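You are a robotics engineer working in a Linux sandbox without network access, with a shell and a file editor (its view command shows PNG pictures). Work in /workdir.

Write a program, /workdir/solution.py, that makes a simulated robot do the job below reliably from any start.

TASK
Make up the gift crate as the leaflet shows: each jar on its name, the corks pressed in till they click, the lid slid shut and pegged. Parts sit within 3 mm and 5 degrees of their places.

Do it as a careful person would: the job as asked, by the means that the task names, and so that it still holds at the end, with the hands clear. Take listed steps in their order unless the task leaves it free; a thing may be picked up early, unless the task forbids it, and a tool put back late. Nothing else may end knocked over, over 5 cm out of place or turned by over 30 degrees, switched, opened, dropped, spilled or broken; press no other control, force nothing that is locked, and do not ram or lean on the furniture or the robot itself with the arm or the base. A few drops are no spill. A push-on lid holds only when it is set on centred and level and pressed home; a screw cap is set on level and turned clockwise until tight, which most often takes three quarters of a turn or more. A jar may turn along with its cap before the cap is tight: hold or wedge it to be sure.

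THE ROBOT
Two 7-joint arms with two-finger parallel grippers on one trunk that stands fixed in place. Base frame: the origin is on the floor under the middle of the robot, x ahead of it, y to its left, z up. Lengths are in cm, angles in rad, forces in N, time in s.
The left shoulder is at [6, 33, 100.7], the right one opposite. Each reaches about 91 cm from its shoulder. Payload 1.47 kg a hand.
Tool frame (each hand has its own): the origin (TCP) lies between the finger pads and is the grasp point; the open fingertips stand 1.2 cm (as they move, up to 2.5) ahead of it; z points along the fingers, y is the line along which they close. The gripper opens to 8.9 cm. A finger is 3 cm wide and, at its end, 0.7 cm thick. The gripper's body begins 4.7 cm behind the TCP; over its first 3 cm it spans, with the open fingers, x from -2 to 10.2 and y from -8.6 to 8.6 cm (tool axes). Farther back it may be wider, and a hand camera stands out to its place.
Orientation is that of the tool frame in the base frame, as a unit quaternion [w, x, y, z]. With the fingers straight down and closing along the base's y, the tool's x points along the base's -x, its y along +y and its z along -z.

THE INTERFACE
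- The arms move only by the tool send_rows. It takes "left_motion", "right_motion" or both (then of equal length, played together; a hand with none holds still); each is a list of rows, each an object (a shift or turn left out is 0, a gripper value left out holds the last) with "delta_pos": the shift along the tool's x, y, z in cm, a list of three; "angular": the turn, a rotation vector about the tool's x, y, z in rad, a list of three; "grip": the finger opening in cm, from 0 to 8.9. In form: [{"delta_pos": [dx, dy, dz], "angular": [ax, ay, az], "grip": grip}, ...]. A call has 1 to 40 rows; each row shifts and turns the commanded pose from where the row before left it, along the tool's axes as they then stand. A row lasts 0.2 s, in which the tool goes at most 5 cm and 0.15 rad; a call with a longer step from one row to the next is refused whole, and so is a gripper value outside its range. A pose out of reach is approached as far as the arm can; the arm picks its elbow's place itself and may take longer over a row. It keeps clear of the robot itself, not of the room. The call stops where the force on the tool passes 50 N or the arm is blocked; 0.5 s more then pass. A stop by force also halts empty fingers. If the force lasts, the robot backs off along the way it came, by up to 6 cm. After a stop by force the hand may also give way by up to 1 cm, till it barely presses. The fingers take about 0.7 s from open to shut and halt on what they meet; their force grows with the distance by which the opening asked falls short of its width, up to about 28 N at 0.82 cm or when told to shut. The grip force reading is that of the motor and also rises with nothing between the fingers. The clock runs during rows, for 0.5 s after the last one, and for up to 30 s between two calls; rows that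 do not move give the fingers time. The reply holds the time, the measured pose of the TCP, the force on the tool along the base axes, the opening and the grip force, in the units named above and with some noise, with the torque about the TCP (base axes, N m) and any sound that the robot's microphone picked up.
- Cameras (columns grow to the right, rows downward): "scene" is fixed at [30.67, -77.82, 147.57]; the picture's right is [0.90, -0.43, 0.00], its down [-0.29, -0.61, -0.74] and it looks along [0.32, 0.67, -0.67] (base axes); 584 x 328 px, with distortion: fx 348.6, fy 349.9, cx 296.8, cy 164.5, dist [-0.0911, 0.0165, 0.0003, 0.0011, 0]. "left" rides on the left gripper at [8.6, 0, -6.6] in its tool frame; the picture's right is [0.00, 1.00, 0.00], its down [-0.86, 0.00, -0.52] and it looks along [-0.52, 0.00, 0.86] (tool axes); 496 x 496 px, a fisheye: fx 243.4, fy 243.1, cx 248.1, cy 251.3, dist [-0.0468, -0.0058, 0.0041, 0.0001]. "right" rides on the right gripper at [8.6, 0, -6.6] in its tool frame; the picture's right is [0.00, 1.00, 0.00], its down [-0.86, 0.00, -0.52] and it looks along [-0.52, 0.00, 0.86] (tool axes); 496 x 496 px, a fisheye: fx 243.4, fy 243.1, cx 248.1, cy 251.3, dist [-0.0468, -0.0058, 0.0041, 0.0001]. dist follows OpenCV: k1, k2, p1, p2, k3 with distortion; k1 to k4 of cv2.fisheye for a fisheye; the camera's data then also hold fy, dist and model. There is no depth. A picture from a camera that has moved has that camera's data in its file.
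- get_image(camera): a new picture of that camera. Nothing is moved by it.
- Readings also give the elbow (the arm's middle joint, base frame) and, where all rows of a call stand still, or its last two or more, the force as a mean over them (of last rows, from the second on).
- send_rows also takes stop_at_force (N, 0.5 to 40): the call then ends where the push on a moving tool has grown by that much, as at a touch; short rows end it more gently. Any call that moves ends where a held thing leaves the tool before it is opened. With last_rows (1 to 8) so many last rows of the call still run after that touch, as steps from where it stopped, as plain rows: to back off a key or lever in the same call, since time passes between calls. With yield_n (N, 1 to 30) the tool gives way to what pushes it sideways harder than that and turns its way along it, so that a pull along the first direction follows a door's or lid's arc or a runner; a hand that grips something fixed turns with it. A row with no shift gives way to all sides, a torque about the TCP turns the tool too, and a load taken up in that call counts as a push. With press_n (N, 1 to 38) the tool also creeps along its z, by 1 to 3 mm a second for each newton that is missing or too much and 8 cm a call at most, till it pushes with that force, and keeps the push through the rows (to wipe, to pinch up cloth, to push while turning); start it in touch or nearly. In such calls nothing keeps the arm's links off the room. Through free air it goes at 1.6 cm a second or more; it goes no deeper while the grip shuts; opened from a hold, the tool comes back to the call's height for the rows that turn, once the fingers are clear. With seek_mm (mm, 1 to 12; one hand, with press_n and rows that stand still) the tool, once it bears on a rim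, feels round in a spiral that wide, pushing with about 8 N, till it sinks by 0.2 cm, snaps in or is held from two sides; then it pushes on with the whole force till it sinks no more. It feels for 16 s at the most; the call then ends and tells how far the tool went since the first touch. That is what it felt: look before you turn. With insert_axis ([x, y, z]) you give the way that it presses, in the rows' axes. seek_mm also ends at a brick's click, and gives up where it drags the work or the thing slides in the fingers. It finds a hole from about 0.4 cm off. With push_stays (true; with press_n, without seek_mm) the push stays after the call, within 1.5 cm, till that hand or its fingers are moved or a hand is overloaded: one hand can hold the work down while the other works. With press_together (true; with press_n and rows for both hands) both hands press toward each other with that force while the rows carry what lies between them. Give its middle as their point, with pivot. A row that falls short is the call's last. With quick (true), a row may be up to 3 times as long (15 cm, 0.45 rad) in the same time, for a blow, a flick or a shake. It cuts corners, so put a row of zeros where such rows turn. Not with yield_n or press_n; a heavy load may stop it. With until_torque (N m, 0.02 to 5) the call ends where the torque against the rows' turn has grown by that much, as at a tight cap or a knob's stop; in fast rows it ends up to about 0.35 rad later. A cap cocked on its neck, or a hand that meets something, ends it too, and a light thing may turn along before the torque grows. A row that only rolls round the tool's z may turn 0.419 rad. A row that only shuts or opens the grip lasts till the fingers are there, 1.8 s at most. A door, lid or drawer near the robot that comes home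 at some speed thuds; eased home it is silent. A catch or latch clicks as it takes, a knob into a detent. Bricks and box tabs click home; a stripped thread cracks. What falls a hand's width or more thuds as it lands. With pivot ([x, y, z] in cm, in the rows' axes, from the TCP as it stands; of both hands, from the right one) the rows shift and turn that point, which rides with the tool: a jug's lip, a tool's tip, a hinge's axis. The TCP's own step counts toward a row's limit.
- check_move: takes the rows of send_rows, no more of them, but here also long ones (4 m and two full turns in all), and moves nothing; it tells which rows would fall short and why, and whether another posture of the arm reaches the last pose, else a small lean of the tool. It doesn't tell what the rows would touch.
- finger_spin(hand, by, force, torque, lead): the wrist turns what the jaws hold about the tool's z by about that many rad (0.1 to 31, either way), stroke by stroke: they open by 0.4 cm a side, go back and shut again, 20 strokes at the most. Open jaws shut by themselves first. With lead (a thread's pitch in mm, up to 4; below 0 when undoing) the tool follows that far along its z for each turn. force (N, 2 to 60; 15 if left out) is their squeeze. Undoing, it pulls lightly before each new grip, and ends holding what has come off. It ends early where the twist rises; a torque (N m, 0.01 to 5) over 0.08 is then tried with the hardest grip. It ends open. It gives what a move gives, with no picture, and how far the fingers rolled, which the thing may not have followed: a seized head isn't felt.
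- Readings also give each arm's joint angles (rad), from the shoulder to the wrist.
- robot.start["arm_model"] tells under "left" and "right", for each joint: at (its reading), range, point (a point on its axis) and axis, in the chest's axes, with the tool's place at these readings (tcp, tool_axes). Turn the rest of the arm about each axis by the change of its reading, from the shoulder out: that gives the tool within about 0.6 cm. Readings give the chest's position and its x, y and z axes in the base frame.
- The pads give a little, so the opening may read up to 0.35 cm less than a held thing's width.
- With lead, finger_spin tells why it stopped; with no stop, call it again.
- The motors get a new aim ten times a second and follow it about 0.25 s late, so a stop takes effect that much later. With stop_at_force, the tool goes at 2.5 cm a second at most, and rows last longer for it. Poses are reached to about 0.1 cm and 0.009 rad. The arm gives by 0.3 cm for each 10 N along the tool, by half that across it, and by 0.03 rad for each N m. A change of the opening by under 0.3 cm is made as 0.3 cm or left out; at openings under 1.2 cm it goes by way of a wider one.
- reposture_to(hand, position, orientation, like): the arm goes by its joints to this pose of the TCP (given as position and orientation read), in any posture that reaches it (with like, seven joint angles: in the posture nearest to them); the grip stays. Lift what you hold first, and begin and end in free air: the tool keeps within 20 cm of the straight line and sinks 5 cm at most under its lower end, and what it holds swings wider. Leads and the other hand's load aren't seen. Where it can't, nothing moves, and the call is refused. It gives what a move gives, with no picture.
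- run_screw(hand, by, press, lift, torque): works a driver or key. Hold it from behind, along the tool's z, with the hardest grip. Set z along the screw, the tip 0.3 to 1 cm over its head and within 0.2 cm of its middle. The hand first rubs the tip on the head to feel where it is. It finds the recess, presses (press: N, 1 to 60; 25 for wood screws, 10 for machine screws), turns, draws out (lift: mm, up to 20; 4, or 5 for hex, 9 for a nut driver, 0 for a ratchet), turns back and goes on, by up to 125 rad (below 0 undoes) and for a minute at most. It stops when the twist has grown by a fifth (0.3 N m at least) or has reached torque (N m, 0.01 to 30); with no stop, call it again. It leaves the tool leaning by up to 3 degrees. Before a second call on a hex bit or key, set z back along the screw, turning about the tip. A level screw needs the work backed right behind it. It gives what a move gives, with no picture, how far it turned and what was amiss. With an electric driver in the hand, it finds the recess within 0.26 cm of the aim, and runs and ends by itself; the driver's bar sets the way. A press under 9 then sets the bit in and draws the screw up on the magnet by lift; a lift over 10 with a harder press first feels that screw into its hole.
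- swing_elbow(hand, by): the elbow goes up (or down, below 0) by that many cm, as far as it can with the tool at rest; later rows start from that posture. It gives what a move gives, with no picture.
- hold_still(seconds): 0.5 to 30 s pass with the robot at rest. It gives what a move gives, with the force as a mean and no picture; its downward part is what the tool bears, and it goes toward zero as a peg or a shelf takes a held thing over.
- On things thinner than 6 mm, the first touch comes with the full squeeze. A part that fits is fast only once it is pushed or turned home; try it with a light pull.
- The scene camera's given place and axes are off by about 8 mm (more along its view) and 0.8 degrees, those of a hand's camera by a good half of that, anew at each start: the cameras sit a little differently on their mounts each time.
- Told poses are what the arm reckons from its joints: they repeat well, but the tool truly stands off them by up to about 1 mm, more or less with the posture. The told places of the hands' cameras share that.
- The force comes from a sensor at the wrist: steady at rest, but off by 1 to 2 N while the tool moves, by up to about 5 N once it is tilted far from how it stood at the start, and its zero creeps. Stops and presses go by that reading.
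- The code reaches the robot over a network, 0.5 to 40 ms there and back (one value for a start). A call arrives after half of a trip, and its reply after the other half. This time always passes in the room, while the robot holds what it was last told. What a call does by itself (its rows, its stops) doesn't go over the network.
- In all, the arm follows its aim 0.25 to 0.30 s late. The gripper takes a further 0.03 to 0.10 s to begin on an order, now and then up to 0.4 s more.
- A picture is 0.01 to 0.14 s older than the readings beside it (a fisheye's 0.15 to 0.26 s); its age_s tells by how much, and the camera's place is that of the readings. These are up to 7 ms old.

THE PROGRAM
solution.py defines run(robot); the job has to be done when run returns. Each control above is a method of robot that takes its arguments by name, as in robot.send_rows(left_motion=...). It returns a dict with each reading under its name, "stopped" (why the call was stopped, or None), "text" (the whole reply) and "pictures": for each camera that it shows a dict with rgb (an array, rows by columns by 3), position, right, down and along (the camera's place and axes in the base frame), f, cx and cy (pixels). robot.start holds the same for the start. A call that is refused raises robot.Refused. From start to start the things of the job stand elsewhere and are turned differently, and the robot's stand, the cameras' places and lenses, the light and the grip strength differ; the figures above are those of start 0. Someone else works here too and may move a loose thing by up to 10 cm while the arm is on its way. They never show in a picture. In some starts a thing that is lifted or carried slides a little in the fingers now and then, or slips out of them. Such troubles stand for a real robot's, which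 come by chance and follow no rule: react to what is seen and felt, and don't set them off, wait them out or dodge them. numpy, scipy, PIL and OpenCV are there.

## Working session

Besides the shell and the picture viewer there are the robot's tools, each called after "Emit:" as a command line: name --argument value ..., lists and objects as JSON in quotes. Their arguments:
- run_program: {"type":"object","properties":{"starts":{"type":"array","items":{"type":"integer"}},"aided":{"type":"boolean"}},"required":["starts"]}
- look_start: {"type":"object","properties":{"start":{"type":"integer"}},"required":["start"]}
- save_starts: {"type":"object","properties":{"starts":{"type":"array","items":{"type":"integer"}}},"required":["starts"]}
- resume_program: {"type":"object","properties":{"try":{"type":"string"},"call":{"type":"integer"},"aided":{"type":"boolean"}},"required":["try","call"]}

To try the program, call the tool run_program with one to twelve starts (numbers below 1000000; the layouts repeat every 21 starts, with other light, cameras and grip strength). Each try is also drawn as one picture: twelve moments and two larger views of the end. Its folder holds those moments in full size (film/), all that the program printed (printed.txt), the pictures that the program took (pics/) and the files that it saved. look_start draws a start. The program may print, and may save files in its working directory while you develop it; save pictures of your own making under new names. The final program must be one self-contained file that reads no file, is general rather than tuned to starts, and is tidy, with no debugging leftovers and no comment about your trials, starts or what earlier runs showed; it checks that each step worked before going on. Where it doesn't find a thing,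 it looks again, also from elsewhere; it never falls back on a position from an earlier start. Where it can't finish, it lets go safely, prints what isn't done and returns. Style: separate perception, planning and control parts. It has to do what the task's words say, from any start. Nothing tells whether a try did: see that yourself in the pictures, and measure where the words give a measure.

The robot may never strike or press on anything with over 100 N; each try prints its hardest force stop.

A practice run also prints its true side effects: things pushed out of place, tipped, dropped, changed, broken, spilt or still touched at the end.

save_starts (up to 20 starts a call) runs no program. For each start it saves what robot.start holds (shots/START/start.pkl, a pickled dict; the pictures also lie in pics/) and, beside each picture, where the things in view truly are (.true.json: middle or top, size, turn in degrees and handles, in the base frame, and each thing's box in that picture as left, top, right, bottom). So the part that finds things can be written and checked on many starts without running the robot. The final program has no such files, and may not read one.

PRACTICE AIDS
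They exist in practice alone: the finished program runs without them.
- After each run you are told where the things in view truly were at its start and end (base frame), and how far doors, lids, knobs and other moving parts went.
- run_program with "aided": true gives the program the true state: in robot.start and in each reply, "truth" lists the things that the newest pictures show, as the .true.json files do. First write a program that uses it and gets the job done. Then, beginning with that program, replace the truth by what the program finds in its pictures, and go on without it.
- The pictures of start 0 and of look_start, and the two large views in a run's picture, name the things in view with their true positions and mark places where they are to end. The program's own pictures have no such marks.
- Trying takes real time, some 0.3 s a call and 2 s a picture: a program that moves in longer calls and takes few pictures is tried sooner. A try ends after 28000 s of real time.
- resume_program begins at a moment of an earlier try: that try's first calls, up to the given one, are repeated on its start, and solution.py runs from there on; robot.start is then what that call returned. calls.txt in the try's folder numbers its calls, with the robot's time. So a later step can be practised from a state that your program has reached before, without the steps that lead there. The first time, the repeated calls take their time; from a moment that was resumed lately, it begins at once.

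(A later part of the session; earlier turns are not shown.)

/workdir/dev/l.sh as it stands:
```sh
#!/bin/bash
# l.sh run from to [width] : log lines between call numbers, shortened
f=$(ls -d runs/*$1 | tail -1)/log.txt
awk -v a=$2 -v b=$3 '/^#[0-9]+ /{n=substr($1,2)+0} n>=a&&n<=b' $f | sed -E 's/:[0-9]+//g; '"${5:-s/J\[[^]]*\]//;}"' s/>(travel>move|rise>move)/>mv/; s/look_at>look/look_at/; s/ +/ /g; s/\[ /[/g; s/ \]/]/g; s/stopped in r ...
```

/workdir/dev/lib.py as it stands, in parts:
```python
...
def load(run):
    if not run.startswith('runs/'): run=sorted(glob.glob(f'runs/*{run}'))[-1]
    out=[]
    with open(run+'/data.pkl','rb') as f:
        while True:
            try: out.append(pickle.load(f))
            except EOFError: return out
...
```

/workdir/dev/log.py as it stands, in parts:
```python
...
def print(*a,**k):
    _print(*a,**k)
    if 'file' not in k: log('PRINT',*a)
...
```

```bash
cd /workdir; export OMP_NUM_THREADS=1; cat > /tmp/a.py <<'E'
exec(open('dev/lib.py').read())
D=load('023_start53')
for d in D[222:232]:
    T=d['truth']
    if not T: continue
    print(d['n'],d['side'],d['where'][-40:])
    for t in T:
        if any(k in t['name'] for k in('lid','crate','peg')): print('    ',{k:v for k,v in t.items() if k not in('box','size','handles')})
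E
python3 /tmp/a.py | cut -c1-200 | head -50; dev/l.sh 023_start53 896 914 200
```

```text
222 right en:1928>seek:1915>look_at:1861>look:1856
     {'name': 'gift crate', 'centre': [68.7, -4.2, 77.7], 'yaw': -87.0, 'tilt': 0, 'foot_top_z': [74.0, 81.5]}
     {'name': 'sliding lid', 'centre': [68.7, -4.6, 81.4], 'yaw': -87.0, 'tilt': 0, 'foot_top_z': [80.4, 82.4]}
     {'name': 'lid peg', 'centre': [57.7, -43.1, 76.6], 'yaw': -109.0, 'tilt': 0, 'foot_top_z': [74.4, 78.9]}
     {'name': 'lid peg', 'centre': [69.6, -30.9, 74.6], 'yaw': -48.0, 'tilt': 81, 'foot_top_z': [73.1, 76.1]}
223 right en:1928>seek:1915>look_at:1861>look:1856
     {'name': 'gift crate', 'centre': [68.7, -4.2, 77.7], 'yaw': -87.0, 'tilt': 0, 'foot_top_z': [74.0, 81.5]}
     {'name': 'sliding lid', 'centre': [68.7, -4.6, 81.4], 'yaw': -87.0, 'tilt': 0, 'foot_top_z': [80.4, 82.4]}
     {'name': 'lid peg', 'centre': [57.7, -43.1, 76.6], 'yaw': -109.0, 'tilt': 0, 'foot_top_z': [74.4, 78.9]}
     {'name': 'lid peg', 'centre': [69.6, -30.9, 74.6], 'yaw': -48.0, 'tilt': 81, 'foot_top_z': [73.1, 76.1]}
224 right en:1928>seek:1915>look_at:1861>look:1856
     {'name': 'gift crate', 'centre': [68.7, -4.2, 77.7], 'yaw': -87.0, 'tilt': 0, 'foot_top_z': [74.0, 81.5]}
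     {'name': 'sliding lid', 'centre': [68.7, -4.6, 81.4], 'yaw': -87.0, 'tilt': 0, 'foot_top_z': [80.4, 82.4]}
     {'name': 'lid peg', 'centre': [57.7, -43.1, 76.6], 'yaw': -109.0, 'tilt': 0, 'foot_top_z': [74.4, 78.9]}
     {'name': 'lid peg', 'centre': [69.6, -30.9, 74.6], 'yaw': -48.0, 'tilt': 81, 'foot_top_z': [73.1, 76.1]}
225 right h:2173>retrieve:2113>take:2050>look:1856
     {'name': 'gift crate', 'centre': [68.7, -4.2, 77.7], 'yaw': -87.0, 'tilt': 0, 'foot_top_z': [74.0, 81.5]}
     {'name': 'sliding lid', 'centre': [68.7, -4.6, 81.4], 'yaw': -87.0, 'tilt': 0, 'foot_top_z': [80.4, 82.4]}
     {'name': 'lid peg', 'centre': [57.7, -43.1, 76.6], 'yaw': -109.0, 'tilt': 0, 'foot_top_z': [74.4, 78.9]}
     {'name': 'lid peg', 'centre': [69.6, -30.9, 74.6], 'yaw': -48.0, 'tilt': 81, 'foot_top_z': [73.1, 76.1]}
226 left set_peg:2365>hover:2135>look:1856
     {'name': 'gift crate', 'centre': [68.7, -4.2, 77.7], 'yaw': -87.0, 'tilt': 0, 'foot_top_z': [74.0, 81.5]}
     {'name': 'sliding lid', 'centre': [68.7, -4.6, 81.4], 'yaw': -87.0, 'tilt': 0, 'foot_top_z': [80.4, 82.4]}
     {'name': 'lid peg', 'centre': [57.7, -43.1, 76.6], 'yaw': -109.0, 'tilt': 0, 'foot_top_z': [74.4, 78.9]}
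     {'name': 'lid peg', 'centre': [73.3, -17.0, 85.7], 'yaw': 146.0, 'tilt': 3, 'foot_top_z': [83.4, 88.0]}
227 right 365>hover:2137>check_hold:1967>look:1856
     {'name': 'gift crate', 'centre': [68.7, -4.2, 77.7], 'yaw': -87.0, 'tilt': 0, 'foot_top_z': [74.0, 81.5]}
     {'name': 'sliding lid', 'centre': [68.7, -4.6, 81.4], 'yaw': -87.0, 'tilt': 0, 'foot_top_z': [80.4, 82.4]}
     {'name': 'lid peg', 'centre': [57.7, -43.1, 76.6], 'yaw': -109.0, 'tilt': 0, 'foot_top_z': [74.4, 78.9]}
     {'name': 'lid peg', 'centre': [73.3, -17.0, 85.7], 'yaw': 146.0, 'tilt': 3, 'foot_top_z': [83.4, 88.0]}
228 left set_peg:2365>hover:2135>look:1856
     {'name': 'gift crate', 'centre': [68.8, -4.4, 77.7], 'yaw': -87.0, 'tilt': 0, 'foot_top_z': [74.0, 81.5]}
     {'name': 'sliding lid', 'centre': [68.8, -4.8, 81.4], 'yaw': -87.0, 'tilt': 0, 'foot_top_z': [80.4, 82.4]}
     {'name': 'lid peg', 'centre': [57.7, -43.1, 76.6], 'yaw': -109.0, 'tilt': 0, 'foot_top_z': [74.4, 78.9]}
     {'name': 'lid peg', 'centre': [73.4, -17.1, 85.5], 'yaw': 143.0, 'tilt': 2, 'foot_top_z': [83.2, 87.8]}
229 right 365>hover:2137>check_hold:1967>look:1856
     {'name': 'gift crate', 'centre': [68.8, -4.4, 77.7], 'yaw': -87.0, 'tilt': 0, 'foot_top_z': [74.0, 81.5]}
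     {'name': 'sliding lid', 'centre': [68.8, -4.8, 81.4], 'yaw': -87.0, 'tilt': 0, 'foot_top_z': [80.4, 82.4]}
     {'name': 'lid peg', 'centre': [57.7, -43.1, 76.6], 'yaw': -109.0, 'tilt': 0, 'foot_top_z': [74.4, 78.9]}
     {'name': 'lid peg', 'centre': [73.4, -17.1, 85.6], 'yaw': 143.0, 'tilt': 2, 'foot_top_z': [83.3, 87.8]}
230 left set_peg:2365>hover:2135>look:1856
     {'name': 'gift crate', 'centre': [68.9, -4.6, 77.7], 'yaw': -87.0, 'tilt': 0, 'foot_top_z': [74.0, 81.5]}
     {'name': 'sliding lid', 'centre': [68.9, -5.0, 81.4], 'yaw': -87.0, 'tilt': 0, 'foot_top_z': [80.4, 82.4]}
     {'name': 'lid peg', 'centre': [57.7, -43.1, 76.6], 'yaw': -109.0, 'tilt': 0, 'foot_top_z': [74.4, 78.9]}
     {'name': 'lid peg', 'centre': [73.6, -17.3, 85.6], 'yaw': 142.0, 'tilt': 2, 'foot_top_z': [83.3, 87.9]}
231 right 365>hover:2137>check_hold:1967>look:1856
     {'name': 'gift crate', 'centre': [68.9, -4.6, 77.7], 'yaw': -87.0, 'tilt': 0, 'foot_top_z': [74.0, 81.5]}
     {'name': 'sliding lid', 'centre': [68.9, -5.0, 81.4], 'yaw': -87.0, 'tilt': 0, 'foot_top_z': [80.4, 82.4]}
     {'name': 'lid peg', 'centre': [57.7, -43.1, 76.6], 'yaw': -109.0, 'tilt': 0, 'foot_top_z': [74.4, 78.9]}
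     {'name': 'lid peg', 'centre': [73.6, -17.3, 85.6], 'yaw': 142.0, 'tilt': 2, 'foot_top_z': [83.3, 87.9]}
#896 2027s r head_for>move p[55.61 -32.86 83.38] a[0 32 0] F[0 -0.1 -0.1] w8.87 g0.1 
#897 PIC 223 r locate>find_fallen>find_fallen>seek>look_at 
#898 2031s r head_for>move p[65.59 -43.45 83.39] a[86 32 0] F[0.3 -0.3 0.3] w8.87 g0.1 
#899 PIC 224 r locate>find_fallen>find_fallen>seek>look_at 
 fit pepper1 [70.87 -29.12 74.27] y134.5 t82.6 moved [-0.03 0.02 0.05] n545 sh0.93 dbt0.03 
 fit pepper1 [70.87 -29.02 74.54] y53.8 t90.0 moved [-0.01 0.08 -0.02] n491 sh0.83 dbt0.03 
 find_anywhere score 0.81 [69.5 -30.89 74.66] tilt 83 9.5s
FOUND peg pic 221 [69.5 -30.89 74.66] crate [27.15 -0.59 0.66] tilt 83 true 81 err [-0.1 0.01 0.06]
 plan_taking None of 198 0.0s
 plan_pinches 236 right c0.7 w0.5/1.9 [1.55 -1.55 1.58] z[-0.7 0.7 -0.13] y[-0.71 -0.71 0] 0.2s
 plan_handover right c1.5 w0.5/1.9 [1.67 -1.67 0.3] z[-0.7 0.7 -0.13] y[0.71 0.71 -0] -> left c2.6 w1.6/3.0 [-1.57 -1.32 4.98] z[0.54 0.45 -0.71] y[0.64 -0.77 0] at [59.4 -0.93 85.45] 1.9s
#900 2051s r travel>head_for>move p[71.02 -29.32 80.66] a[-128 0 -2] F[0.3 -1 -0.2] w1.84 g0.0 
#901 PIC 225 r fetch>retrieve>take>look 
 fit pepper1 [70.83 -29.22 74.37] y134.8 t82.6 moved [-0.04 -0.1 0] n103 sh0.73 dbt0.01 
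#902 2052s r retrieve>take>move p[70.98 -29.37 79.24] a[-128 0 -2] F[-0.1 -0.8 0.2] w1.84 g0.1 
#903 2056s r retrieve>take>creep p[70.91 -29.32 76.81] a[-128 0 -2] F[0.1 -0.6 0.1] w1.84 g0.1 
#904 2057s r close_on>close_on>grip p[70.89 -29.25 76.8] a[-128 0 -2] F[0 -0.3 0.1] w0.59 g26.1 
#905 2059s r take>mv p[70.97 -29.3 78.81] a[-128 0 -2] F[0.1 -0.8 -0.4] w0.59 g25.8 
#906 2066s r travel>head_for>move p[59.38 -2.64 87.22] a[45 31 32] F[0 -0.2 -0.1] w0.59 g26.1 
#907 2069s l travel>head_for>move p[61.48 7.07 94.47] a[-8 5 -44] F[0.1 -1.6 0.2] w2.99 g0.1 
#908 2074s l retrieve>hand_over>creep p[61.45 2.26 89.41] a[-8 5 -44] F[-0.1 -1.7 0] w2.99 g0.0 
#909 2075s l close_on>close_on>grip p[61.46 2.28 89.42] a[-9 5 -44] F[0.5 -1.4 0.1] w1.56 g26.7 
#910 2076s r retrieve>hand_over>grip p[59.36 -2.65 87.21] a[45 30 32] F[0.2 -0.4 -0.3] w1.89 g0.1 
#911 2078s r hand_over>back_off>move p[59.49 -7.53 92.24] a[45 31 32] F[0.2 -0.3 -0.4] w1.89 g0.1 
#912 2082s r park>head_for>move p[58 -42.03 96.17] a[0 6 -0] F[0.1 -0.2 -0.2] w1.89 g0.1 
#913 2084s r fetch>retrieve>hand_over>park>reposture p[58.03 -41.97 96.02] a[0 6 0] F[0.1 -0.1 -0.4] w1.89 g0.0 
#914 2088s l travel>head_for>move p[71.19 -17.2 88.62] a[3 45 -0] F[0.8 -1.7 -0.3] w1.56 g26.8 
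```

```bash
cd /workdir; grep -h "set_peg\|lower:" runs/023_start5[0245]/log.txt runs/019_start2[4-9]/log.txt | grep -v PIC | grep "set_peg" | grep "lower\|press" | sed -E 's/ J\[[^]]*\]//; s/[a-z_]+:[0-9]+>//g' | cut -c1-230 | head -60
```

```text
#1937 4903s r creep:1820 p[ 78.7  -16.61  85.15] a[10. 25. -0.] F[-0.3  0.1 -0.1] w1.56 g27.8  
#1938 4905s r creep:1820 p[ 78.7  -16.61  85.1 ] a[10. 25. -0.] F[0.  0.  0.4] w1.56 g27.8 stopped in row 6 (right hand): the force on the tool changed by as much as was asked; the commanded pose now lies on the row's line, as far
#1939 4907s r press:1827 p[ 78.77 -16.59  85.04] a[ 9. 25. -0.] F[-3.4 -1.2  9.6] w1.56 g27.6  
#1999 5050s r creep:1820 p[ 71.15 -17.8   85.77] a[10. 11. -0.] F[-0.4  0.2  0.7] w1.56 g27.3  
#2000 5053s r creep:1820 p[ 71.13 -17.8   85.31] a[10. 11. -0.] F[-0.1  0.3  1.1] w1.56 g28.2 stopped in row 11 (right hand): the force on the tool changed by as much as was asked; the commanded pose now lies on the row's line, as
#2001 5054s r press:1827 p[ 71.18 -17.79  85.29] a[10. 11. -0.] F[-4.9 -1.5 10.6] w1.56 g27.7  
#996 2338s r creep:1820 p[ 74.8  -17.58  85.16] a[ 5. 45. -0.] F[ 1.7 -0.3  2. ] w1.6 g27.7  
#997 2340s r creep:1820 p[ 74.79 -17.58  85.12] a[ 5. 45. -0.] F[1.3 0.5 0. ] w1.6 g27.7 stopped in row 6 (right hand): the force on the tool changed by as much as was asked; the commanded pose now lies on the row's line, as far a
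#998 2342s r press:1827 p[ 74.8  -17.61  85.08] a[ 5. 45.  0.] F[-1.7 -1.3  9.4] w1.6 g27.5  
#1006 2355s r creep:1820 p[ 74.94 -17.95  85.16] a[ 5. 45.  0.] F[-0.2  0.4  2. ] w1.6 g28.3  
#1007 2357s r creep:1820 p[ 74.95 -17.94  85.12] a[ 5. 45.  0.] F[ 1.1  0.4 -0.1] w1.6 g27.9 stopped in row 6 (right hand): the force on the tool changed by as much as was asked; the commanded pose now lies on the row's line, as f
#1008 2360s r press:1827 p[ 74.95 -17.93  85.09] a[ 5. 46.  0.] F[-3.2 -1.2 10.1] w1.6 g27.9  
#1016 2372s r creep:1820 p[ 75.03 -18.2   85.12] a[ 4. 47.  0.] F[0.1 0.2 1.8] w1.55 g28.1  
#1017 2374s r creep:1820 p[ 75.02 -18.22  85.1 ] a[ 4. 47.  0.] F[0.3 0.4 0. ] w1.55 g28.3 stopped in row 7 (right hand): the force on the tool changed by as much as was asked; the commanded pose now lies on the row's line, as far
#1018 2376s r press:1827 p[ 75.06 -18.16  85.08] a[ 4. 47. -0.] F[-3.  -0.6  9.6] w1.55 g28.0  
#1045 2442s r creep:1820 p[ 76.22 -18.2   85.79] a[5. 5. 0.] F[ 0.4  0.6 -0.9] w1.55 g27.5  
#1046 2444s r creep:1820 p[ 76.25 -18.19  85.24] a[5. 5. 0.] F[ 0.   0.7 -0.4] w1.55 g27.7 stopped in row 11 (right hand): the force on the tool changed by as much as was asked; the commanded pose now lies on the row's line, as fa
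#1047 2446s r press:1827 p[ 76.3  -18.19  85.22] a[5. 6. 0.] F[-3.1 -0.5 10.5] w1.55 g27.6  
#1065 2483s r creep:1820 p[ 68.49 -18.83  85.73] a[ 5.  0. -0.] F[ 0.1  1.  -1. ] w1.55 g27.6  
#1066 2486s r creep:1820 p[ 68.52 -18.85  85.3 ] a[ 5.  0. -0.] F[ 0.2  1.1 -0.4] w1.55 g27.8 stopped in row 11 (right hand): the force on the tool changed by as much as was asked; the commanded pose now lies on the row's line, as
#1067 2488s r press:1827 p[ 68.58 -18.86  85.29] a[ 5.  0. -0.] F[-4.  -1.2 10.8] w1.55 g27.5  
#773 1684s r creep:1820 p[ 73.41 -19.53  85.89] a[ 8. -0. -0.] F[ 0.9 -1.   0.4] w1.57 g27.6  
#774 1687s r creep:1820 p[ 73.44 -19.5   85.41] a[ 8.  0. -0.] F[ 0.9 -0.9  0.8] w1.57 g27.9 stopped in row 11 (right hand): the force on the tool changed by as much as was asked; the commanded pose now lies on the row's line, as 
#775 1689s r press:1827 p[ 73.5  -19.52  85.39] a[ 8.  0. -0.] F[-2.  -1.7  9.9] w1.57 g27.9  
#854 1893s r creep:1820 p[ 65.27 -19.63  88.44] a[8. 9. 0.] F[ 1.  -0.4  0.4] w1.57 g27.6 stopped in row 8 (right hand): the force on the tool changed by as much as was asked; the commanded pose now lies on the row's line, as far 
#855 1912s r press:1827 p[ 64.72 -19.39  85.36] a[ 8.  9. -0.] F[ 0.5 -4.7  9.1] w1.57 g28.1  
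#856 1913s r press:1827 p[ 64.72 -19.38  85.36] a[ 8. 10. -0.] F[ 2.2 -4.2  8.5] w1.57 g28.2  
#569 1161s r creep:1300 p[ 72.15 -18.35  85.7 ] a[ 9. -0. -0.] F[ 0.2 -2.8  1.5] w1.55 g27.9  
#570 1163s r creep:1300 p[ 72.14 -18.35  85.26] a[ 9. -0. -0.] F[-0.3 -1.9  1.5] w1.55 g27.6 stopped in row 9 (right hand): the force on the tool changed by as much as was asked; the commanded pose now lies on the row's line, as f
#571 1165s r press:1307 p[ 72.18 -18.33  85.24] a[ 9.  0. -0.] F[-2.3 -3.1  9.4] w1.55 g28.3  
#589 1200s r creep:1300 p[ 64.23 -17.52  85.87] a[ 8.  0. -0.] F[ 0.6 -2.2  0.9] w1.55 g28.1  
#590 1203s r creep:1300 p[ 64.27 -17.49  85.3 ] a[ 8.  0. -0.] F[ 0.2 -1.5  1.8] w1.55 g28.0 stopped in row 11 (right hand): the force on the tool changed by as much as was asked; the commanded pose now lies on the row's line, as 
#591 1204s r press:1307 p[ 64.31 -17.51  85.29] a[8. 0. 0.] F[-2.2 -2.6  9.8] w1.55 g27.7  
#545 1103s r creep:1300 p[ 75.64 -17.91  85.73] a[ 7.  5. -0.] F[ 0.3 -1.   0.5] w1.57 g27.8  
#546 1106s r creep:1300 p[ 75.69 -17.87  85.19] a[ 7.  5. -0.] F[ 1.  -1.1  3.5] w1.57 g28.2  
#547 1108s r press:1307 p[ 75.74 -17.89  85.2 ] a[ 7.  5. -0.] F[-3.4 -2.  10.6] w1.57 g27.5  
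#565 1144s r creep:1300 p[ 67.94 -17.81  85.71] a[ 7.  0. -0.] F[ 2.  -1.7  0.9] w1.57 g27.7  
#566 1147s r creep:1300 p[ 67.92 -17.8   85.22] a[ 7.  0. -0.] F[ 1.5 -0.4  0.4] w1.57 g27.6 stopped in row 10 (right hand): the force on the tool changed by as much as was asked; the commanded pose now lies on the row's line, as 
#567 1148s r press:1307 p[ 68.04 -17.77  85.19] a[ 7.  0. -0.] F[-2.6 -1.5 10.8] w1.57 g28.3  
#542 1102s r creep:1300 p[ 75.84 -16.85  85.94] a[10.  5.  0.] F[ 0.4 -1.9  0.8] w1.57 g22.3  
#543 1105s r creep:1300 p[ 75.82 -16.83  85.47] a[10.  5. -0.] F[ 0.8 -0.7  1.1] w1.57 g21.8 stopped in row 12 (right hand): the force on the tool changed by as much as was asked; the commanded pose now lies on the row's line, as 
#544 1107s r press:1307 p[ 75.9  -16.8   85.43] a[10.  6. -0.] F[-4.  -1.5 10.2] w1.57 g21.7  
#562 1143s r creep:1300 p[ 68.06 -17.08  85.74] a[10. -0. -0.] F[ 2.  -1.4  1.8] w1.57 g21.7  
#563 1146s r creep:1300 p[ 68.05 -17.07  85.28] a[10. -0. -0.] F[ 1.4 -0.9  0.9] w1.57 g21.6 stopped in row 11 (right hand): the force on the tool changed by as much as was asked; the commanded pose now lies on the row's line, as 
#564 1148s r press:1307 p[ 68.08 -17.06  85.26] a[10.  0. -0.] F[-1.2 -2.2  9.8] w1.57 g22.1  
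#535 1083s r creep:1300 p[ 74.86 -15.22  85.79] a[8. 5. 0.] F[-0.3  0.4  0.3] w1.56 g26.9  
#536 1086s r creep:1300 p[ 74.88 -15.25  85.36] a[8. 5. 0.] F[-0.4  0.5  0.5] w1.56 g26.5 stopped in row 11 (right hand): the force on the tool changed by as much as was asked; the commanded pose now lies on the row's line, as far
#537 1087s r press:1307 p[ 74.9  -15.25  85.35] a[8. 5. 0.] F[-4.3 -0.3 10.5] w1.56 g26.8  
#555 1123s r creep:1300 p[ 66.93 -15.37  85.73] a[ 9. -0. -0.] F[-0.4  0.4 -0.1] w1.56 g26.6  
#556 1126s r creep:1300 p[ 66.95 -15.35  85.31] a[ 9. -0. -0.] F[0.1 0.2 0.6] w1.56 g27.1 stopped in row 10 (right hand): the force on the tool changed by as much as was asked; the commanded pose now lies on the row's line, as far
#557 1127s r press:1307 p[ 67.   -15.35  85.28] a[ 9.  0. -0.] F[-3.6 -0.8 10.7] w1.56 g26.3  
#544 1114s r creep:1300 p[ 75.92 -16.12  85.75] a[ 5. 10. -0.] F[ 0.6 -1.8  1. ] w1.56 g27.8  
#545 1117s r creep:1300 p[ 75.91 -16.11  85.32] a[ 5. 10. -0.] F[ 0.6 -1.3  1.4] w1.56 g28.0 stopped in row 11 (right hand): the force on the tool changed by as much as was asked; the commanded pose now lies on the row's line, as 
#546 1118s r press:1307 p[ 76.08 -16.08  85.3 ] a[ 5. 10. -0.] F[-4.1 -3.1  9.7] w1.56 g27.8  
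#564 1155s r creep:1300 p[ 68.63 -16.8   85.76] a[5. 0. 0.] F[ 0.2 -0.4  0.5] w1.56 g28.1  
#565 1158s r creep:1300 p[ 68.65 -16.78  85.37] a[5. 0. 0.] F[-0.1 -0.5  1.2] w1.56 g28.4 stopped in row 10 (right hand): the force on the tool changed by as much as was asked; the commanded pose now lies on the row's line, as far
#566 1159s r press:1307 p[ 68.73 -16.77  85.37] a[5. 0. 0.] F[-4.8 -1.8 10.6] w1.56 g28.0  
```

```bash
cd /workdir; dev/l.sh 023_start54 975 1040 200 | grep -v "plan_\|park"
```

```text
#975 2272s r head_for>move p[63.4 -31.57 83.4] a[98 32 -0] F[1.3 1 -0.4] w8.85 g0.1 
#976 PIC 233 r locate>find_fallen>find_fallen>seek>look_at 
 fit saffron2 [68.64 -14.19 74.6] y-85.1 t0.0 moved [0 0 0] n0 sh0.00 dbt2.00 saffron jar err [-0.06 -0.09]
 fit cork2 [68.64 -14.19 78.05] y-85.1 t0.0 moved [0 0 0] n0 sh0.00 dbt2.00 
 fit pepper1 [63.93 -21.7 74.31] y87.8 t83.0 moved [0.02 0.09 0.06] n557 sh0.94 dbt0.03 
 fit pepper1 [63.95 -21.68 74.59] y-1.5 t90.0 moved [0 0.02 0] n503 sh0.84 dbt0.03 
 find_anywhere score 0.84 [61.7 -21.63 74.69] tilt 83 10.2s
FOUND peg pic 230 [61.7 -21.63 74.69] crate [16.42 -10.82 0.69] tilt 83 true 81 err [0 -0.03 0.09]
#978 2294s l travel>head_for>move p[62.19 -21.95 80.9] a[-3 40 3] F[0.3 0 -1] w1.88 g0.0 
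#979 PIC 234 l fetch>retrieve>take>look 
 fit pepper1 [63.81 -21.67 74.41] y88.1 t83.0 moved [-0.13 0.03 0] n121 sh0.81 dbt0.03 
#980 2295s l retrieve>take>move p[62.07 -21.91 79.37] a[-3 40 3] F[0.3 0.2 -0.8] w1.88 g0.1 
#981 2298s l retrieve>take>creep p[62.05 -21.73 77.15] a[-3 40 3] F[0.3 0 -0.8] w1.88 g0.1 
#982 2299s l close_on>close_on>grip p[62.07 -21.74 77.25] a[-3 40 4] F[0.8 0 0.5] w0.6 g27.5 
#983 2301s l take>mv p[62.02 -21.75 79.17] a[-3 40 4] F[0.1 0 -1] w0.6 g26.5 
#984 2307s l travel>head_for>move p[61.24 2.49 87.27] a[83 -43 -6] F[0.2 -0.2 -1] w0.6 g27.0 
#985 2311s r travel>head_for>move p[60.84 -6.26 95.47] a[97 44 -5] F[1.4 1.3 0] w3.05 g0.0 
#986 2316s r retrieve>hand_over>creep p[60.86 -1.45 90.45] a[97 44 -5] F[1.3 1.2 0] w3.05 g0.1 
#987 2318s r close_on>close_on>grip p[60.87 -1.46 90.45] a[97 44 -5] F[1.4 1.4 0.1] w1.6 g27.8 
#988 2319s l retrieve>hand_over>grip p[61.25 2.48 87.25] a[83 -43 -6] F[0.1 -0.3 -0.7] w1.88 g0.1 
#989 2321s l hand_over>back_off>move p[61.31 7.33 92.34] a[83 -43 -6] F[0.2 -0.2 -0.7] w1.88 g0.1 
#991 2329s r travel>head_for>move p[74.68 -17.59 88.76] a[5 45 0] F[0.6 0.6 -0.8] w1.6 g27.7 
#992 PIC 235 r hover>look held peg off [-0.15 0.07 0.01] tilt 1
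 fit wood15 [71.18 -5.08 80.3] y-85.2 t0.0 moved [0.11 -0.2 0] n110 sh0.92 dbt0.02 sliding lid err [0.08 -0.08]
#993 2333s l look>head_for>move p[74.63 0.74 86.7] a[-85 52 -0] F[0.2 -0.1 -0.4] w8.88 g0.0 
#994 PIC 236 l hover>check_hold>look held peg off [-0.15 0.07 0.01] tilt 1
 fit pepper1 [75.97 -17.47 83.35] y85.1 t0.1 moved [-0.02 0 -0.09] n42 sh1.00 dbt0.13 lid peg err [-0.02 -0.07]
#995 2335s r hover>move p[74.76 -17.64 88.76] a[5 45 0] F[0.7 0.5 -1] w1.6 g27.7 
#996 2338s r lower>creep p[74.8 -17.58 85.16] a[5 45 -0] F[1.7 -0.3 2] w1.6 g27.7 
#997 2340s r lower>creep p[74.79 -17.58 85.12] a[5 45 -0] F[1.3 0.5 0] w1.6 g27.7 TOUCH
#998 2342s r set_peg>press p[74.8 -17.61 85.08] a[5 45 0] F[-1.7 -1.3 9.4] w1.6 g27.5 
#999 2346s r set_peg>mv p[74.77 -17.56 87.95] a[5 45 0] F[0.7 0.7 -0.6] w1.6 g27.7 
#1000 2347s r set_peg>mv p[74.8 -17.7 88.7] a[5 45 0] F[0.8 0.7 -0.9] w1.6 g27.9 
#1001 2349s r travel>head_for>move p[74.76 -17.6 88.79] a[4 45 0] F[0.7 0.7 -0.9] w1.6 g27.7 
#1002 PIC 237 r hover>look held peg off [-0.13 0.09 -0.01] tilt 3
 fit wood15 [71.3 -5.43 80.3] y-85.1 t0.0 moved [0.07 0.11 0] n99 sh0.93 dbt0.02 sliding lid err [0 -0.03]
#1003 2350s l look>head_for>move p[74.68 0.69 86.66] a[-85 52 -0] F[-0.1 -0.3 -0.9] w8.88 g0.0 
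#1004 PIC 238 l hover>check_hold>look held peg off [-0.13 0.09 -0.01] tilt 3
 fit pepper1 [76.22 -17.49 83.31] y84.5 t2.4 moved [-0.02 0 -0.16] n41 sh0.95 dbt0.14 
#1005 2352s r hover>move p[74.91 -17.93 88.81] a[5 45 0] F[0.7 0.6 -0.7] w1.6 g27.7 
#1006 2355s r lower>creep p[74.94 -17.95 85.16] a[5 45 0] F[-0.2 0.4 2] w1.6 g28.3 
#1007 2357s r lower>creep p[74.95 -17.94 85.12] a[5 45 0] F[1.1 0.4 -0.1] w1.6 g27.9 TOUCH
#1008 2360s r set_peg>press p[74.95 -17.93 85.09] a[5 46 0] F[-3.2 -1.2 10.1] w1.6 g27.9 
#1009 2362s r set_peg>mv p[74.95 -17.91 87.93] a[5 45 -0] F[0.6 0.6 -0.8] w1.55 g28.2 
#1010 2364s r set_peg>mv p[74.93 -17.92 88.8] a[5 46 0] F[0.5 0.7 -0.9] w1.55 g27.8 
#1011 2366s r travel>head_for>move p[74.87 -17.93 88.79] a[5 45 0] F[0.7 0.7 -0.8] w1.55 g27.7 
#1012 PIC 239 r hover>look held peg off [-0.15 0.01 -0.02] tilt 2
 fit wood15 [71.35 -5.66 80.3] y-85.3 t0.0 moved [0.02 0.09 0] n100 sh0.95 dbt0.02 sliding lid err [0.05 0.04]
#1013 2367s l look>head_for>move p[74.81 0.33 86.68] a[-85 52 -0] F[0 -0.4 -0.8] w8.88 g0.0 
#1014 PIC 240 l hover>check_hold>look held peg off [-0.15 0.01 -0.02] tilt 2
 fit pepper1 [76.08 -17.82 83.32] y85.0 t1.4 moved [-0.04 0 -0.19] n39 sh0.95 dbt0.13 
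#1015 2369s r hover>move p[75.03 -18.2 88.86] a[4 47 0] F[0.5 0.4 -0.7] w1.55 g27.2 
#1016 2372s r lower>creep p[75.03 -18.2 85.12] a[4 47 0] F[0.1 0.2 1.8] w1.55 g28.1 
#1017 2374s r lower>creep p[75.02 -18.22 85.1] a[4 47 0] F[0.3 0.4 0] w1.55 g28.3 TOUCH
#1018 2376s r set_peg>press p[75.06 -18.16 85.08] a[4 47 -0] F[-3 -0.6 9.6] w1.55 g28.0 
#1019 2380s r set_peg>mv p[75.08 -18.19 88.05] a[5 46 -0] F[0.4 0.3 -0.9] w1.55 g27.4 
#1020 2381s r set_peg>mv p[75 -18.17 88.86] a[5 47 -0] F[0.6 0.6 -0.6] w1.55 g27.3 
PRINT Trouble with peg 1: the peg does not go into its hole.
STEP 44 peg 1 after call 1020
#1022 2390s r travel>head_for>move p[58.36 -45.31 82.83] a[-80 46 -0] F[-1.4 0.9 -1.5] w1.55 g28.1 
#1023 2395s l look>head_for>move p[44.41 -27.34 85.92] a[-21 45 -0] F[-0.2 0 -1.1] w8.88 g0.1 
#1024 PIC 241 l let_go>set_down>check_hold>look held peg off [-0.03 0.02 0.16] tilt 2
 fit pepper1 [58.63 -46.9 77.26] y0.2 t0.2 moved [0 -0.01 -0.05] n29 sh1.00 dbt0.31 lid peg err [0.04 -0.31]
#1025 2396s r let_go>set_down>move p[58.37 -45.3 82.84] a[-80 46 -0] F[-1.2 0.9 -1.3] w1.55 g28.6 
#1026 2400s r let_go>set_down>creep p[58.33 -45.26 80.24] a[-80 46 -0] F[-1.3 0.9 -1.6] w1.55 g27.3 
#1027 2402s r let_go>set_down>creep p[58.38 -45.22 79.71] a[-80 46 -0] F[-1.3 0.9 -1.1] w1.55 g28.5 TOUCH
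#1028 2404s r set_down>leave>grip p[58.38 -45.23 79.71] a[-80 46 -0] F[-1.4 1 -1.3] w2.95 g0.0 
#1029 2406s r leave>mv p[58.29 -45.28 82.7] a[-80 46 -0] F[-1.3 1 -1.8] w2.95 g0.1 
#1032 2417s r head_for>move p[51.16 -45.67 88.43] a[-7 10 0] F[0 0.6 -1] w8.88 g0.1 
#1033 PIC 242 r fetch>locate>glance>look_at 
 fit pepper1 [58.56 -46.5 74.4] y0.0 t0.0 moved [0.02 0.04 0] n50 sh1.00 dbt0.02 lid peg err [-0.04 -0]
#1034 2419s r travel>head_for>move p[58.32 -46.52 84.16] a[-8 5 -0] F[0.2 0.6 -1] w3.05 g0.1 
#1035 PIC 243 r fetch>take>look 
 fit pepper1 [58.54 -46.46 74.4] y0.0 t0.0 moved [0.02 0.01 0] n63 sh0.84 dbt0.03 lid peg err [-0.06 0.04]
#1036 2421s r fetch>take>move p[58.33 -46.4 82.66] a[-8 5 0] F[0.1 0.6 -1.1] w3.05 g0.0 
#1037 2423s r fetch>take>creep p[58.35 -46.42 80.45] a[-8 5 0] F[0.2 0.6 -0.9] w3.05 g0.1 
#1038 2425s r close_on>close_on>grip p[58.35 -46.42 80.45] a[-8 5 0] F[0.3 0.3 -0.9] w1.55 g28.1 
#1039 2427s r take>mv p[58.33 -46.39 82.43] a[-8 5 0] F[0.1 0.8 -0.9] w1.55 g28.0 
#1040 2432s r travel>head_for>move p[76.18 -18.1 89.57] a[5 5 -0] F[0.2 0.5 -1.1] w1.55 g27.9 
```

```bash
cd /workdir; dev/l.sh 023_start51 412 432 200 | grep -v "plan_\|park"; dev/l.sh 023_start50 606 630 200 | grep -v "plan_\|park"; export OMP_NUM_THREADS=1; cat > /tmp/a.py <<'E'
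exec(open('dev/lib.py').read())
for run,name,rng in (('023_start51','salt',range(108,150)),('023_start50','saffron',range(172,200))):
    D=load(run)
    for d in D:
        if d['n'] in rng and d['truth']:
            print(d['n'],[(t['centre'],t['tilt']) for t in d['truth'] if name in t['name']],end='; ')
    print()
E
python3 /tmp/a.py
```

```text
#412 PIC 106 r measure_jar>look_at 
 fit wood16 [70.17 -4.56 74] y-87.3 t0.0 moved [-0.01 -0.03 0] n368 sh0.97 dbt0.01 gift crate err [-0.02 -0.06]
 fit honey2 [73.83 -13.98 74.6] y-87.3 t0.0 moved [0 0 0] n49 sh0.98 dbt0.02 honey jar err [-0.07 0.02]
STEP 18 the salt jar after call 412
#414 928s l head_for>move p[62.31 36.82 88.11] a[2 10 -0] F[-0.1 0 -0.1] w8.87 g0.0 
#415 PIC 107 l fetch>locate>glance>look_at 
 fit salt2 [69.62 37.04 74] y0.0 t0.0 moved [-0.01 0 0] n77 sh0.91 dbt0.02 salt jar err [0.02 -0.06]
#416 937s l travel>head_for>move p[70.51 37.07 83.49] a[0 0 0] F[0 -0.2 0] w5.41 g0.1 
#417 PIC 108 l fetch>take>look 
 fit salt2 [69.61 37.04 74] y0.0 t0.0 moved [-0.03 -0.03 0] n69 sh0.81 dbt0.02 salt jar err [0.01 -0.06]
#418 939s l fetch>take>move p[70.47 37.09 82.03] a[0 0 0] F[0 -0.1 0] w5.41 g0.0 
#419 942s l fetch>take>creep p[70.46 37 79.8] a[0 0 0] F[0.1 0 0.1] w5.41 g0.1 
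#420 943s l close_on>close_on>grip p[70.47 37.01 79.83] a[0 0 0] F[0.1 -0.2 0.1] w4.08 g27.5 
#421 945s l take>mv p[70.49 37.08 81.78] a[0 0 0] F[0 0 -0.7] w4.08 g27.6 
#422 947s l travel>head_for>move p[70.19 34.38 89.43] a[-3 0 0] F[0 -0.1 0] w4.76 g0.0 
#423 949s l travel>head_for>move p[70.21 34.39 89.33] a[-3 0 0] F[0.1 -0.1 0] w0.0 g22.9 
DROP salt jar call 423 [70.21 34.39 89.23]
PRINT Trouble with the salt jar: the salt jar slipped out of the fingers.
STEP 18 the salt jar after call 423
#425 955s r head_for>move p[62.94 -6 88.14] a[12 10 0] F[0 0 0.2] w8.87 g0.0 
#426 PIC 109 r locate>glance>look_at 
 fit wood16 [70.18 -4.56 74] y-87.3 t0.0 moved [0.01 0.01 0] n443 sh1.00 dbt0.01 gift crate err [0 -0.06]
#428 960s l head_for>move p[62.1 34.41 88.62] a[0 10 -0] F[0 0 -0.2] w8.87 g0.1 
#429 PIC 110 l locate>find_fallen>find_fallen>seek>look_at 
#430 964s l head_for>move p[68.38 45.18 83.43] a[-85 32 -0] F[0 -0.1 0.1] w8.87 g0.0 
#431 PIC 111 l locate>find_fallen>find_fallen>seek>look_at 
#432 968s l head_for>move p[58.66 34.2 83.48] a[1 33 0] F[-0.1 0.1 0] w8.87 g0.1 
#606 PIC 164 r measure_jar>look_at 
 fit wood16 [72.11 -4.17 74] y-83.5 t0.0 moved [0.02 0 0] n324 sh0.93 dbt0.01 gift crate err [-0.04 -0.07]
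 fit juniper2 [69.25 -7.72 74.6] y-83.5 t0.0 moved [0.07 0.04 0] n78 sh0.92 dbt0.02 juniper jar err [-0.05 -0.02]
STEP 24 the saffron jar after call 606
#608 1457s l head_for>move p[59.04 15.78 88.14] a[-8 10 0] F[-0.5 0.5 0] w8.87 g0.0 
#609 PIC 165 l fetch>locate>glance>look_at 
 fit saffron2 [66.32 14.63 74] y0.0 t0.0 moved [0 0.04 0] n82 sh0.96 dbt0.02 saffron jar err [0.02 -0.07]
#610 1464s l travel>head_for>move p[66.33 14.64 83.25] a[-7 0 0] F[-0.4 0.4 0.3] w5.4 g0.0 
#611 PIC 166 l fetch>take>look 
 fit saffron2 [66.35 14.69 74] y0.0 t0.0 moved [0 -0.04 0] n70 sh0.82 dbt0.02 saffron jar err [0.05 -0.01]
#612 1465s l fetch>take>move p[66.38 14.71 81.75] a[-7 0 0] F[-0.3 0.6 0] w5.4 g0.1 
#613 1468s l fetch>take>creep p[66.32 14.75 79.31] a[-7 0 0] F[-0.2 0.6 0.2] w5.4 g0.1 
#614 1470s l close_on>close_on>grip p[66.36 14.73 79.36] a[-8 0 -0] F[-1.1 0.8 2.8] w4.16 g27.9 
#615 1472s l take>mv p[66.41 14.75 81.35] a[-8 0 -0] F[-0.7 0.8 -0.7] w4.16 g27.9 
#616 1475s l travel>head_for>move p[61.78 4.3 88.9] a[-12 0 0] F[-0.5 1 0.1] w4.88 g0.1 
#617 1477s l travel>head_for>move p[61.8 4.4 88.87] a[-12 0 0] F[-0.4 0.7 0.1] w0.0 g21.4 heard: crash
DROP saffron jar call 617 [61.8 4.4 88.76]
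PRINT Trouble with the saffron jar: the saffron jar slipped out of the fingers.
STEP 24 the saffron jar after call 617
#619 1483s r head_for>move p[64.91 -5.59 87.96] a[12 10 -0] F[-0.2 0.6 -0.6] w8.87 g0.1 
#620 PIC 167 r locate>glance>look_at 
 fit wood16 [72.11 -4.23 74] y-83.5 t0.0 moved [0 -0.05 0] n386 sh0.95 dbt0.01 gift crate err [-0.04 -0.12]
#622 1490s l head_for>move p[54.7 6.09 88.62] a[-13 10 0] F[-0.4 0.9 0] w8.87 g0.1 
#623 PIC 168 l locate>find_fallen>find_fallen>seek>look_at 
#624 1495s l head_for>move p[66.02 14.25 83.42] a[-113 33 0] F[-0.5 1.2 -0.1] w8.87 g0.1 
#625 PIC 169 l locate>find_fallen>find_fallen>seek>look_at 
#626 1499s l head_for>move p[52.29 9.23 83.45] a[-27 32 -0] F[-0.1 0.5 0.1] w8.87 g0.1 
#627 PIC 170 l locate>find_fallen>find_fallen>seek>look_at 
#628 1503s l head_for>move p[56.24 -4.79 83.46] a[59 32 -0] F[-0.3 0.3 0.5] w8.87 g0.0 
#629 PIC 171 l locate>find_fallen>find_fallen>seek>look_at 
 fit chilli2 [68.5 -1.34 74.6] y-83.5 t0.0 moved [0.02 -0.02 0] n84 sh0.99 dbt0.02 chilli jar err [0 -0.04]
 fit salt2 [67.79 4.95 74.6] y-83.5 t0.0 moved [0.02 -0.01 0] n80 sh0.94 dbt0.02 salt jar err [-0.01 -0.05]
 fit cork2 [56.57 8.68 74] y0.0 t0.0 moved [0 0.04 0] n50 sh1.00 dbt0.02 
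 fit saffron2 [68.72 -10 83.11] y-135.7 t154.1 moved [0.22 -0.08 -0.34] n134 sh0.47 dbt0.09 
 fit saffron2 [68.94 -10.15 83.23] y-25.8 t163.0 moved [-0.01 -0.03 0.18] n130 sh0.42 dbt0.09 
 fit saffron2 [69.3 -11.03 83.08] y-121.0 t138.7 moved [0.36 -0.11 -0.2] n236 sh0.58 dbt0.06 
 find_anywhere score 0.01 [69.6 -10.29 81.45] tilt 154 11.1s
108 [([69.6, 37.1, 76.1], 0)]; 109 [([112.9, 36.6, 76.1], 90)]; 110 [([112.9, 36.6, 76.1], 90)]; 111 [([112.9, 36.6, 76.1], 90)]; 112 [([112.9, 36.6, 76.1], 90)]; 113 [([112.9, 36.6, 76.1], 90)]; 114 [([112.9, 36.6, 76.1], 90)]; 115 [([112.9, 36.6, 76.1], 90)]; 116 [([112.9, 36.6, 76.1], 90)]; 117 [([112.9, 36.6, 76.1], 90)]; 118 [([112.9, 36.6, 76.1], 90)]; 119 [([112.9, 36.6, 76.1], 90)]; 120 [([112.9, 36.6, 76.1], 90)]; 121 [([112.9, 36.6, 76.1], 90)]; 122 [([112.9, 36.6, 76.1], 90)]; 123 [([112.9, 36.6, 76.1], 90)]; 124 [([112.9, 36.6, 76.1], 90)]; 125 [([112.9, 36.6, 76.1], 90)]; 126 [([112.9, 36.6, 76.1], 90)]; 127 [([112.9, 36.6, 76.1], 90)]; 128 [([112.9, 36.6, 76.1], 90)]; 129 [([112.9, 36.6, 76.1], 90)]; 130 [([112.9, 36.6, 76.1], 90)]; 131 [([112.9, 36.6, 76.1], 90)]; 132 [([112.9, 36.6, 76.1], 90)]; 133 [([112.9, 36.6, 76.1], 90)]; 134 [([112.9, 36.6, 76.1], 90)]; 135 [([112.9, 36.6, 76.1], 90)]; 136 [([112.9, 36.6, 76.1], 90)]; 137 [([112.9, 36.6, 76.1], 90)]; 138 [([112.9, 36.6, 76.1], 90)]; 139 [([112.9, 36.6, 76.1], 90)]; 140 [([112.9, 36.6, 76.1], 90)]; 141 [([112.9, 36.6, 76.1], 90)]; 142 [([112.9, 36.6, 76.1], 90)]; 143 [([112.9, 36.6, 76.1], 90)]; 144 [([112.9, 36.6, 76.1], 90)]; 145 [([112.9, 36.6, 76.1], 90)]; 146 [([112.9, 36.6, 76.1], 90)]; 147 [([112.9, 36.6, 76.1], 90)]; 148 [([112.9, 36.6, 76.1], 90)]; 149 [([112.9, 36.6, 76.1], 90)]; 
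172 [([-335.1, -792.9, -5999.4], 73)]; 173 [([-335.1, -792.9, -5999.4], 73)]; 174 [([-335.1, -792.9, -5999.4], 73)]; 175 [([-335.1, -792.9, -5999.4], 73)]; 176 [([-335.1, -792.9, -5999.4], 73)]; 177 [([-335.1, -792.9, -5999.4], 73)]; 178 [([-335.1, -792.9, -5999.4], 73)]; 179 [([-335.1, -792.9, -5999.4], 73)]; 180 [([-335.1, -792.9, -5999.4], 73)]; 181 [([-335.1, -792.9, -5999.4], 73)]; 182 [([-335.1, -792.9, -5999.4], 73)]; 183 [([-335.1, -792.9, -5999.4], 73)]; 184 [([-335.1, -792.9, -5999.4], 73)]; 185 [([-335.1, -792.9, -5999.4], 73)]; 186 [([-335.1, -792.9, -5999.4], 73)]; 187 [([-335.1, -792.9, -5999.4], 73)]; 188 [([-335.1, -792.9, -5999.4], 73)]; 189 [([-335.1, -792.9, -5999.4], 73)]; 190 [([-335.1, -792.9, -5999.4], 73)]; 191 [([-335.1, -792.9, -5999.4], 73)]; 192 [([-335.1, -792.9, -5999.4], 73)]; 193 [([-335.1, -792.9, -5999.4], 73)]; 194 [([-335.1, -792.9, -5999.4], 73)]; 195 [([-335.1, -792.9, -5999.4], 73)]; 196 [([-335.1, -792.9, -5999.4], 73)]; 197 [([-335.1, -792.9, -5999.4], 73)]; 198 [([-335.1, -792.9, -5999.4], 73)]; 199 [([-335.1, -792.9, -5999.4], 73)]; 
```

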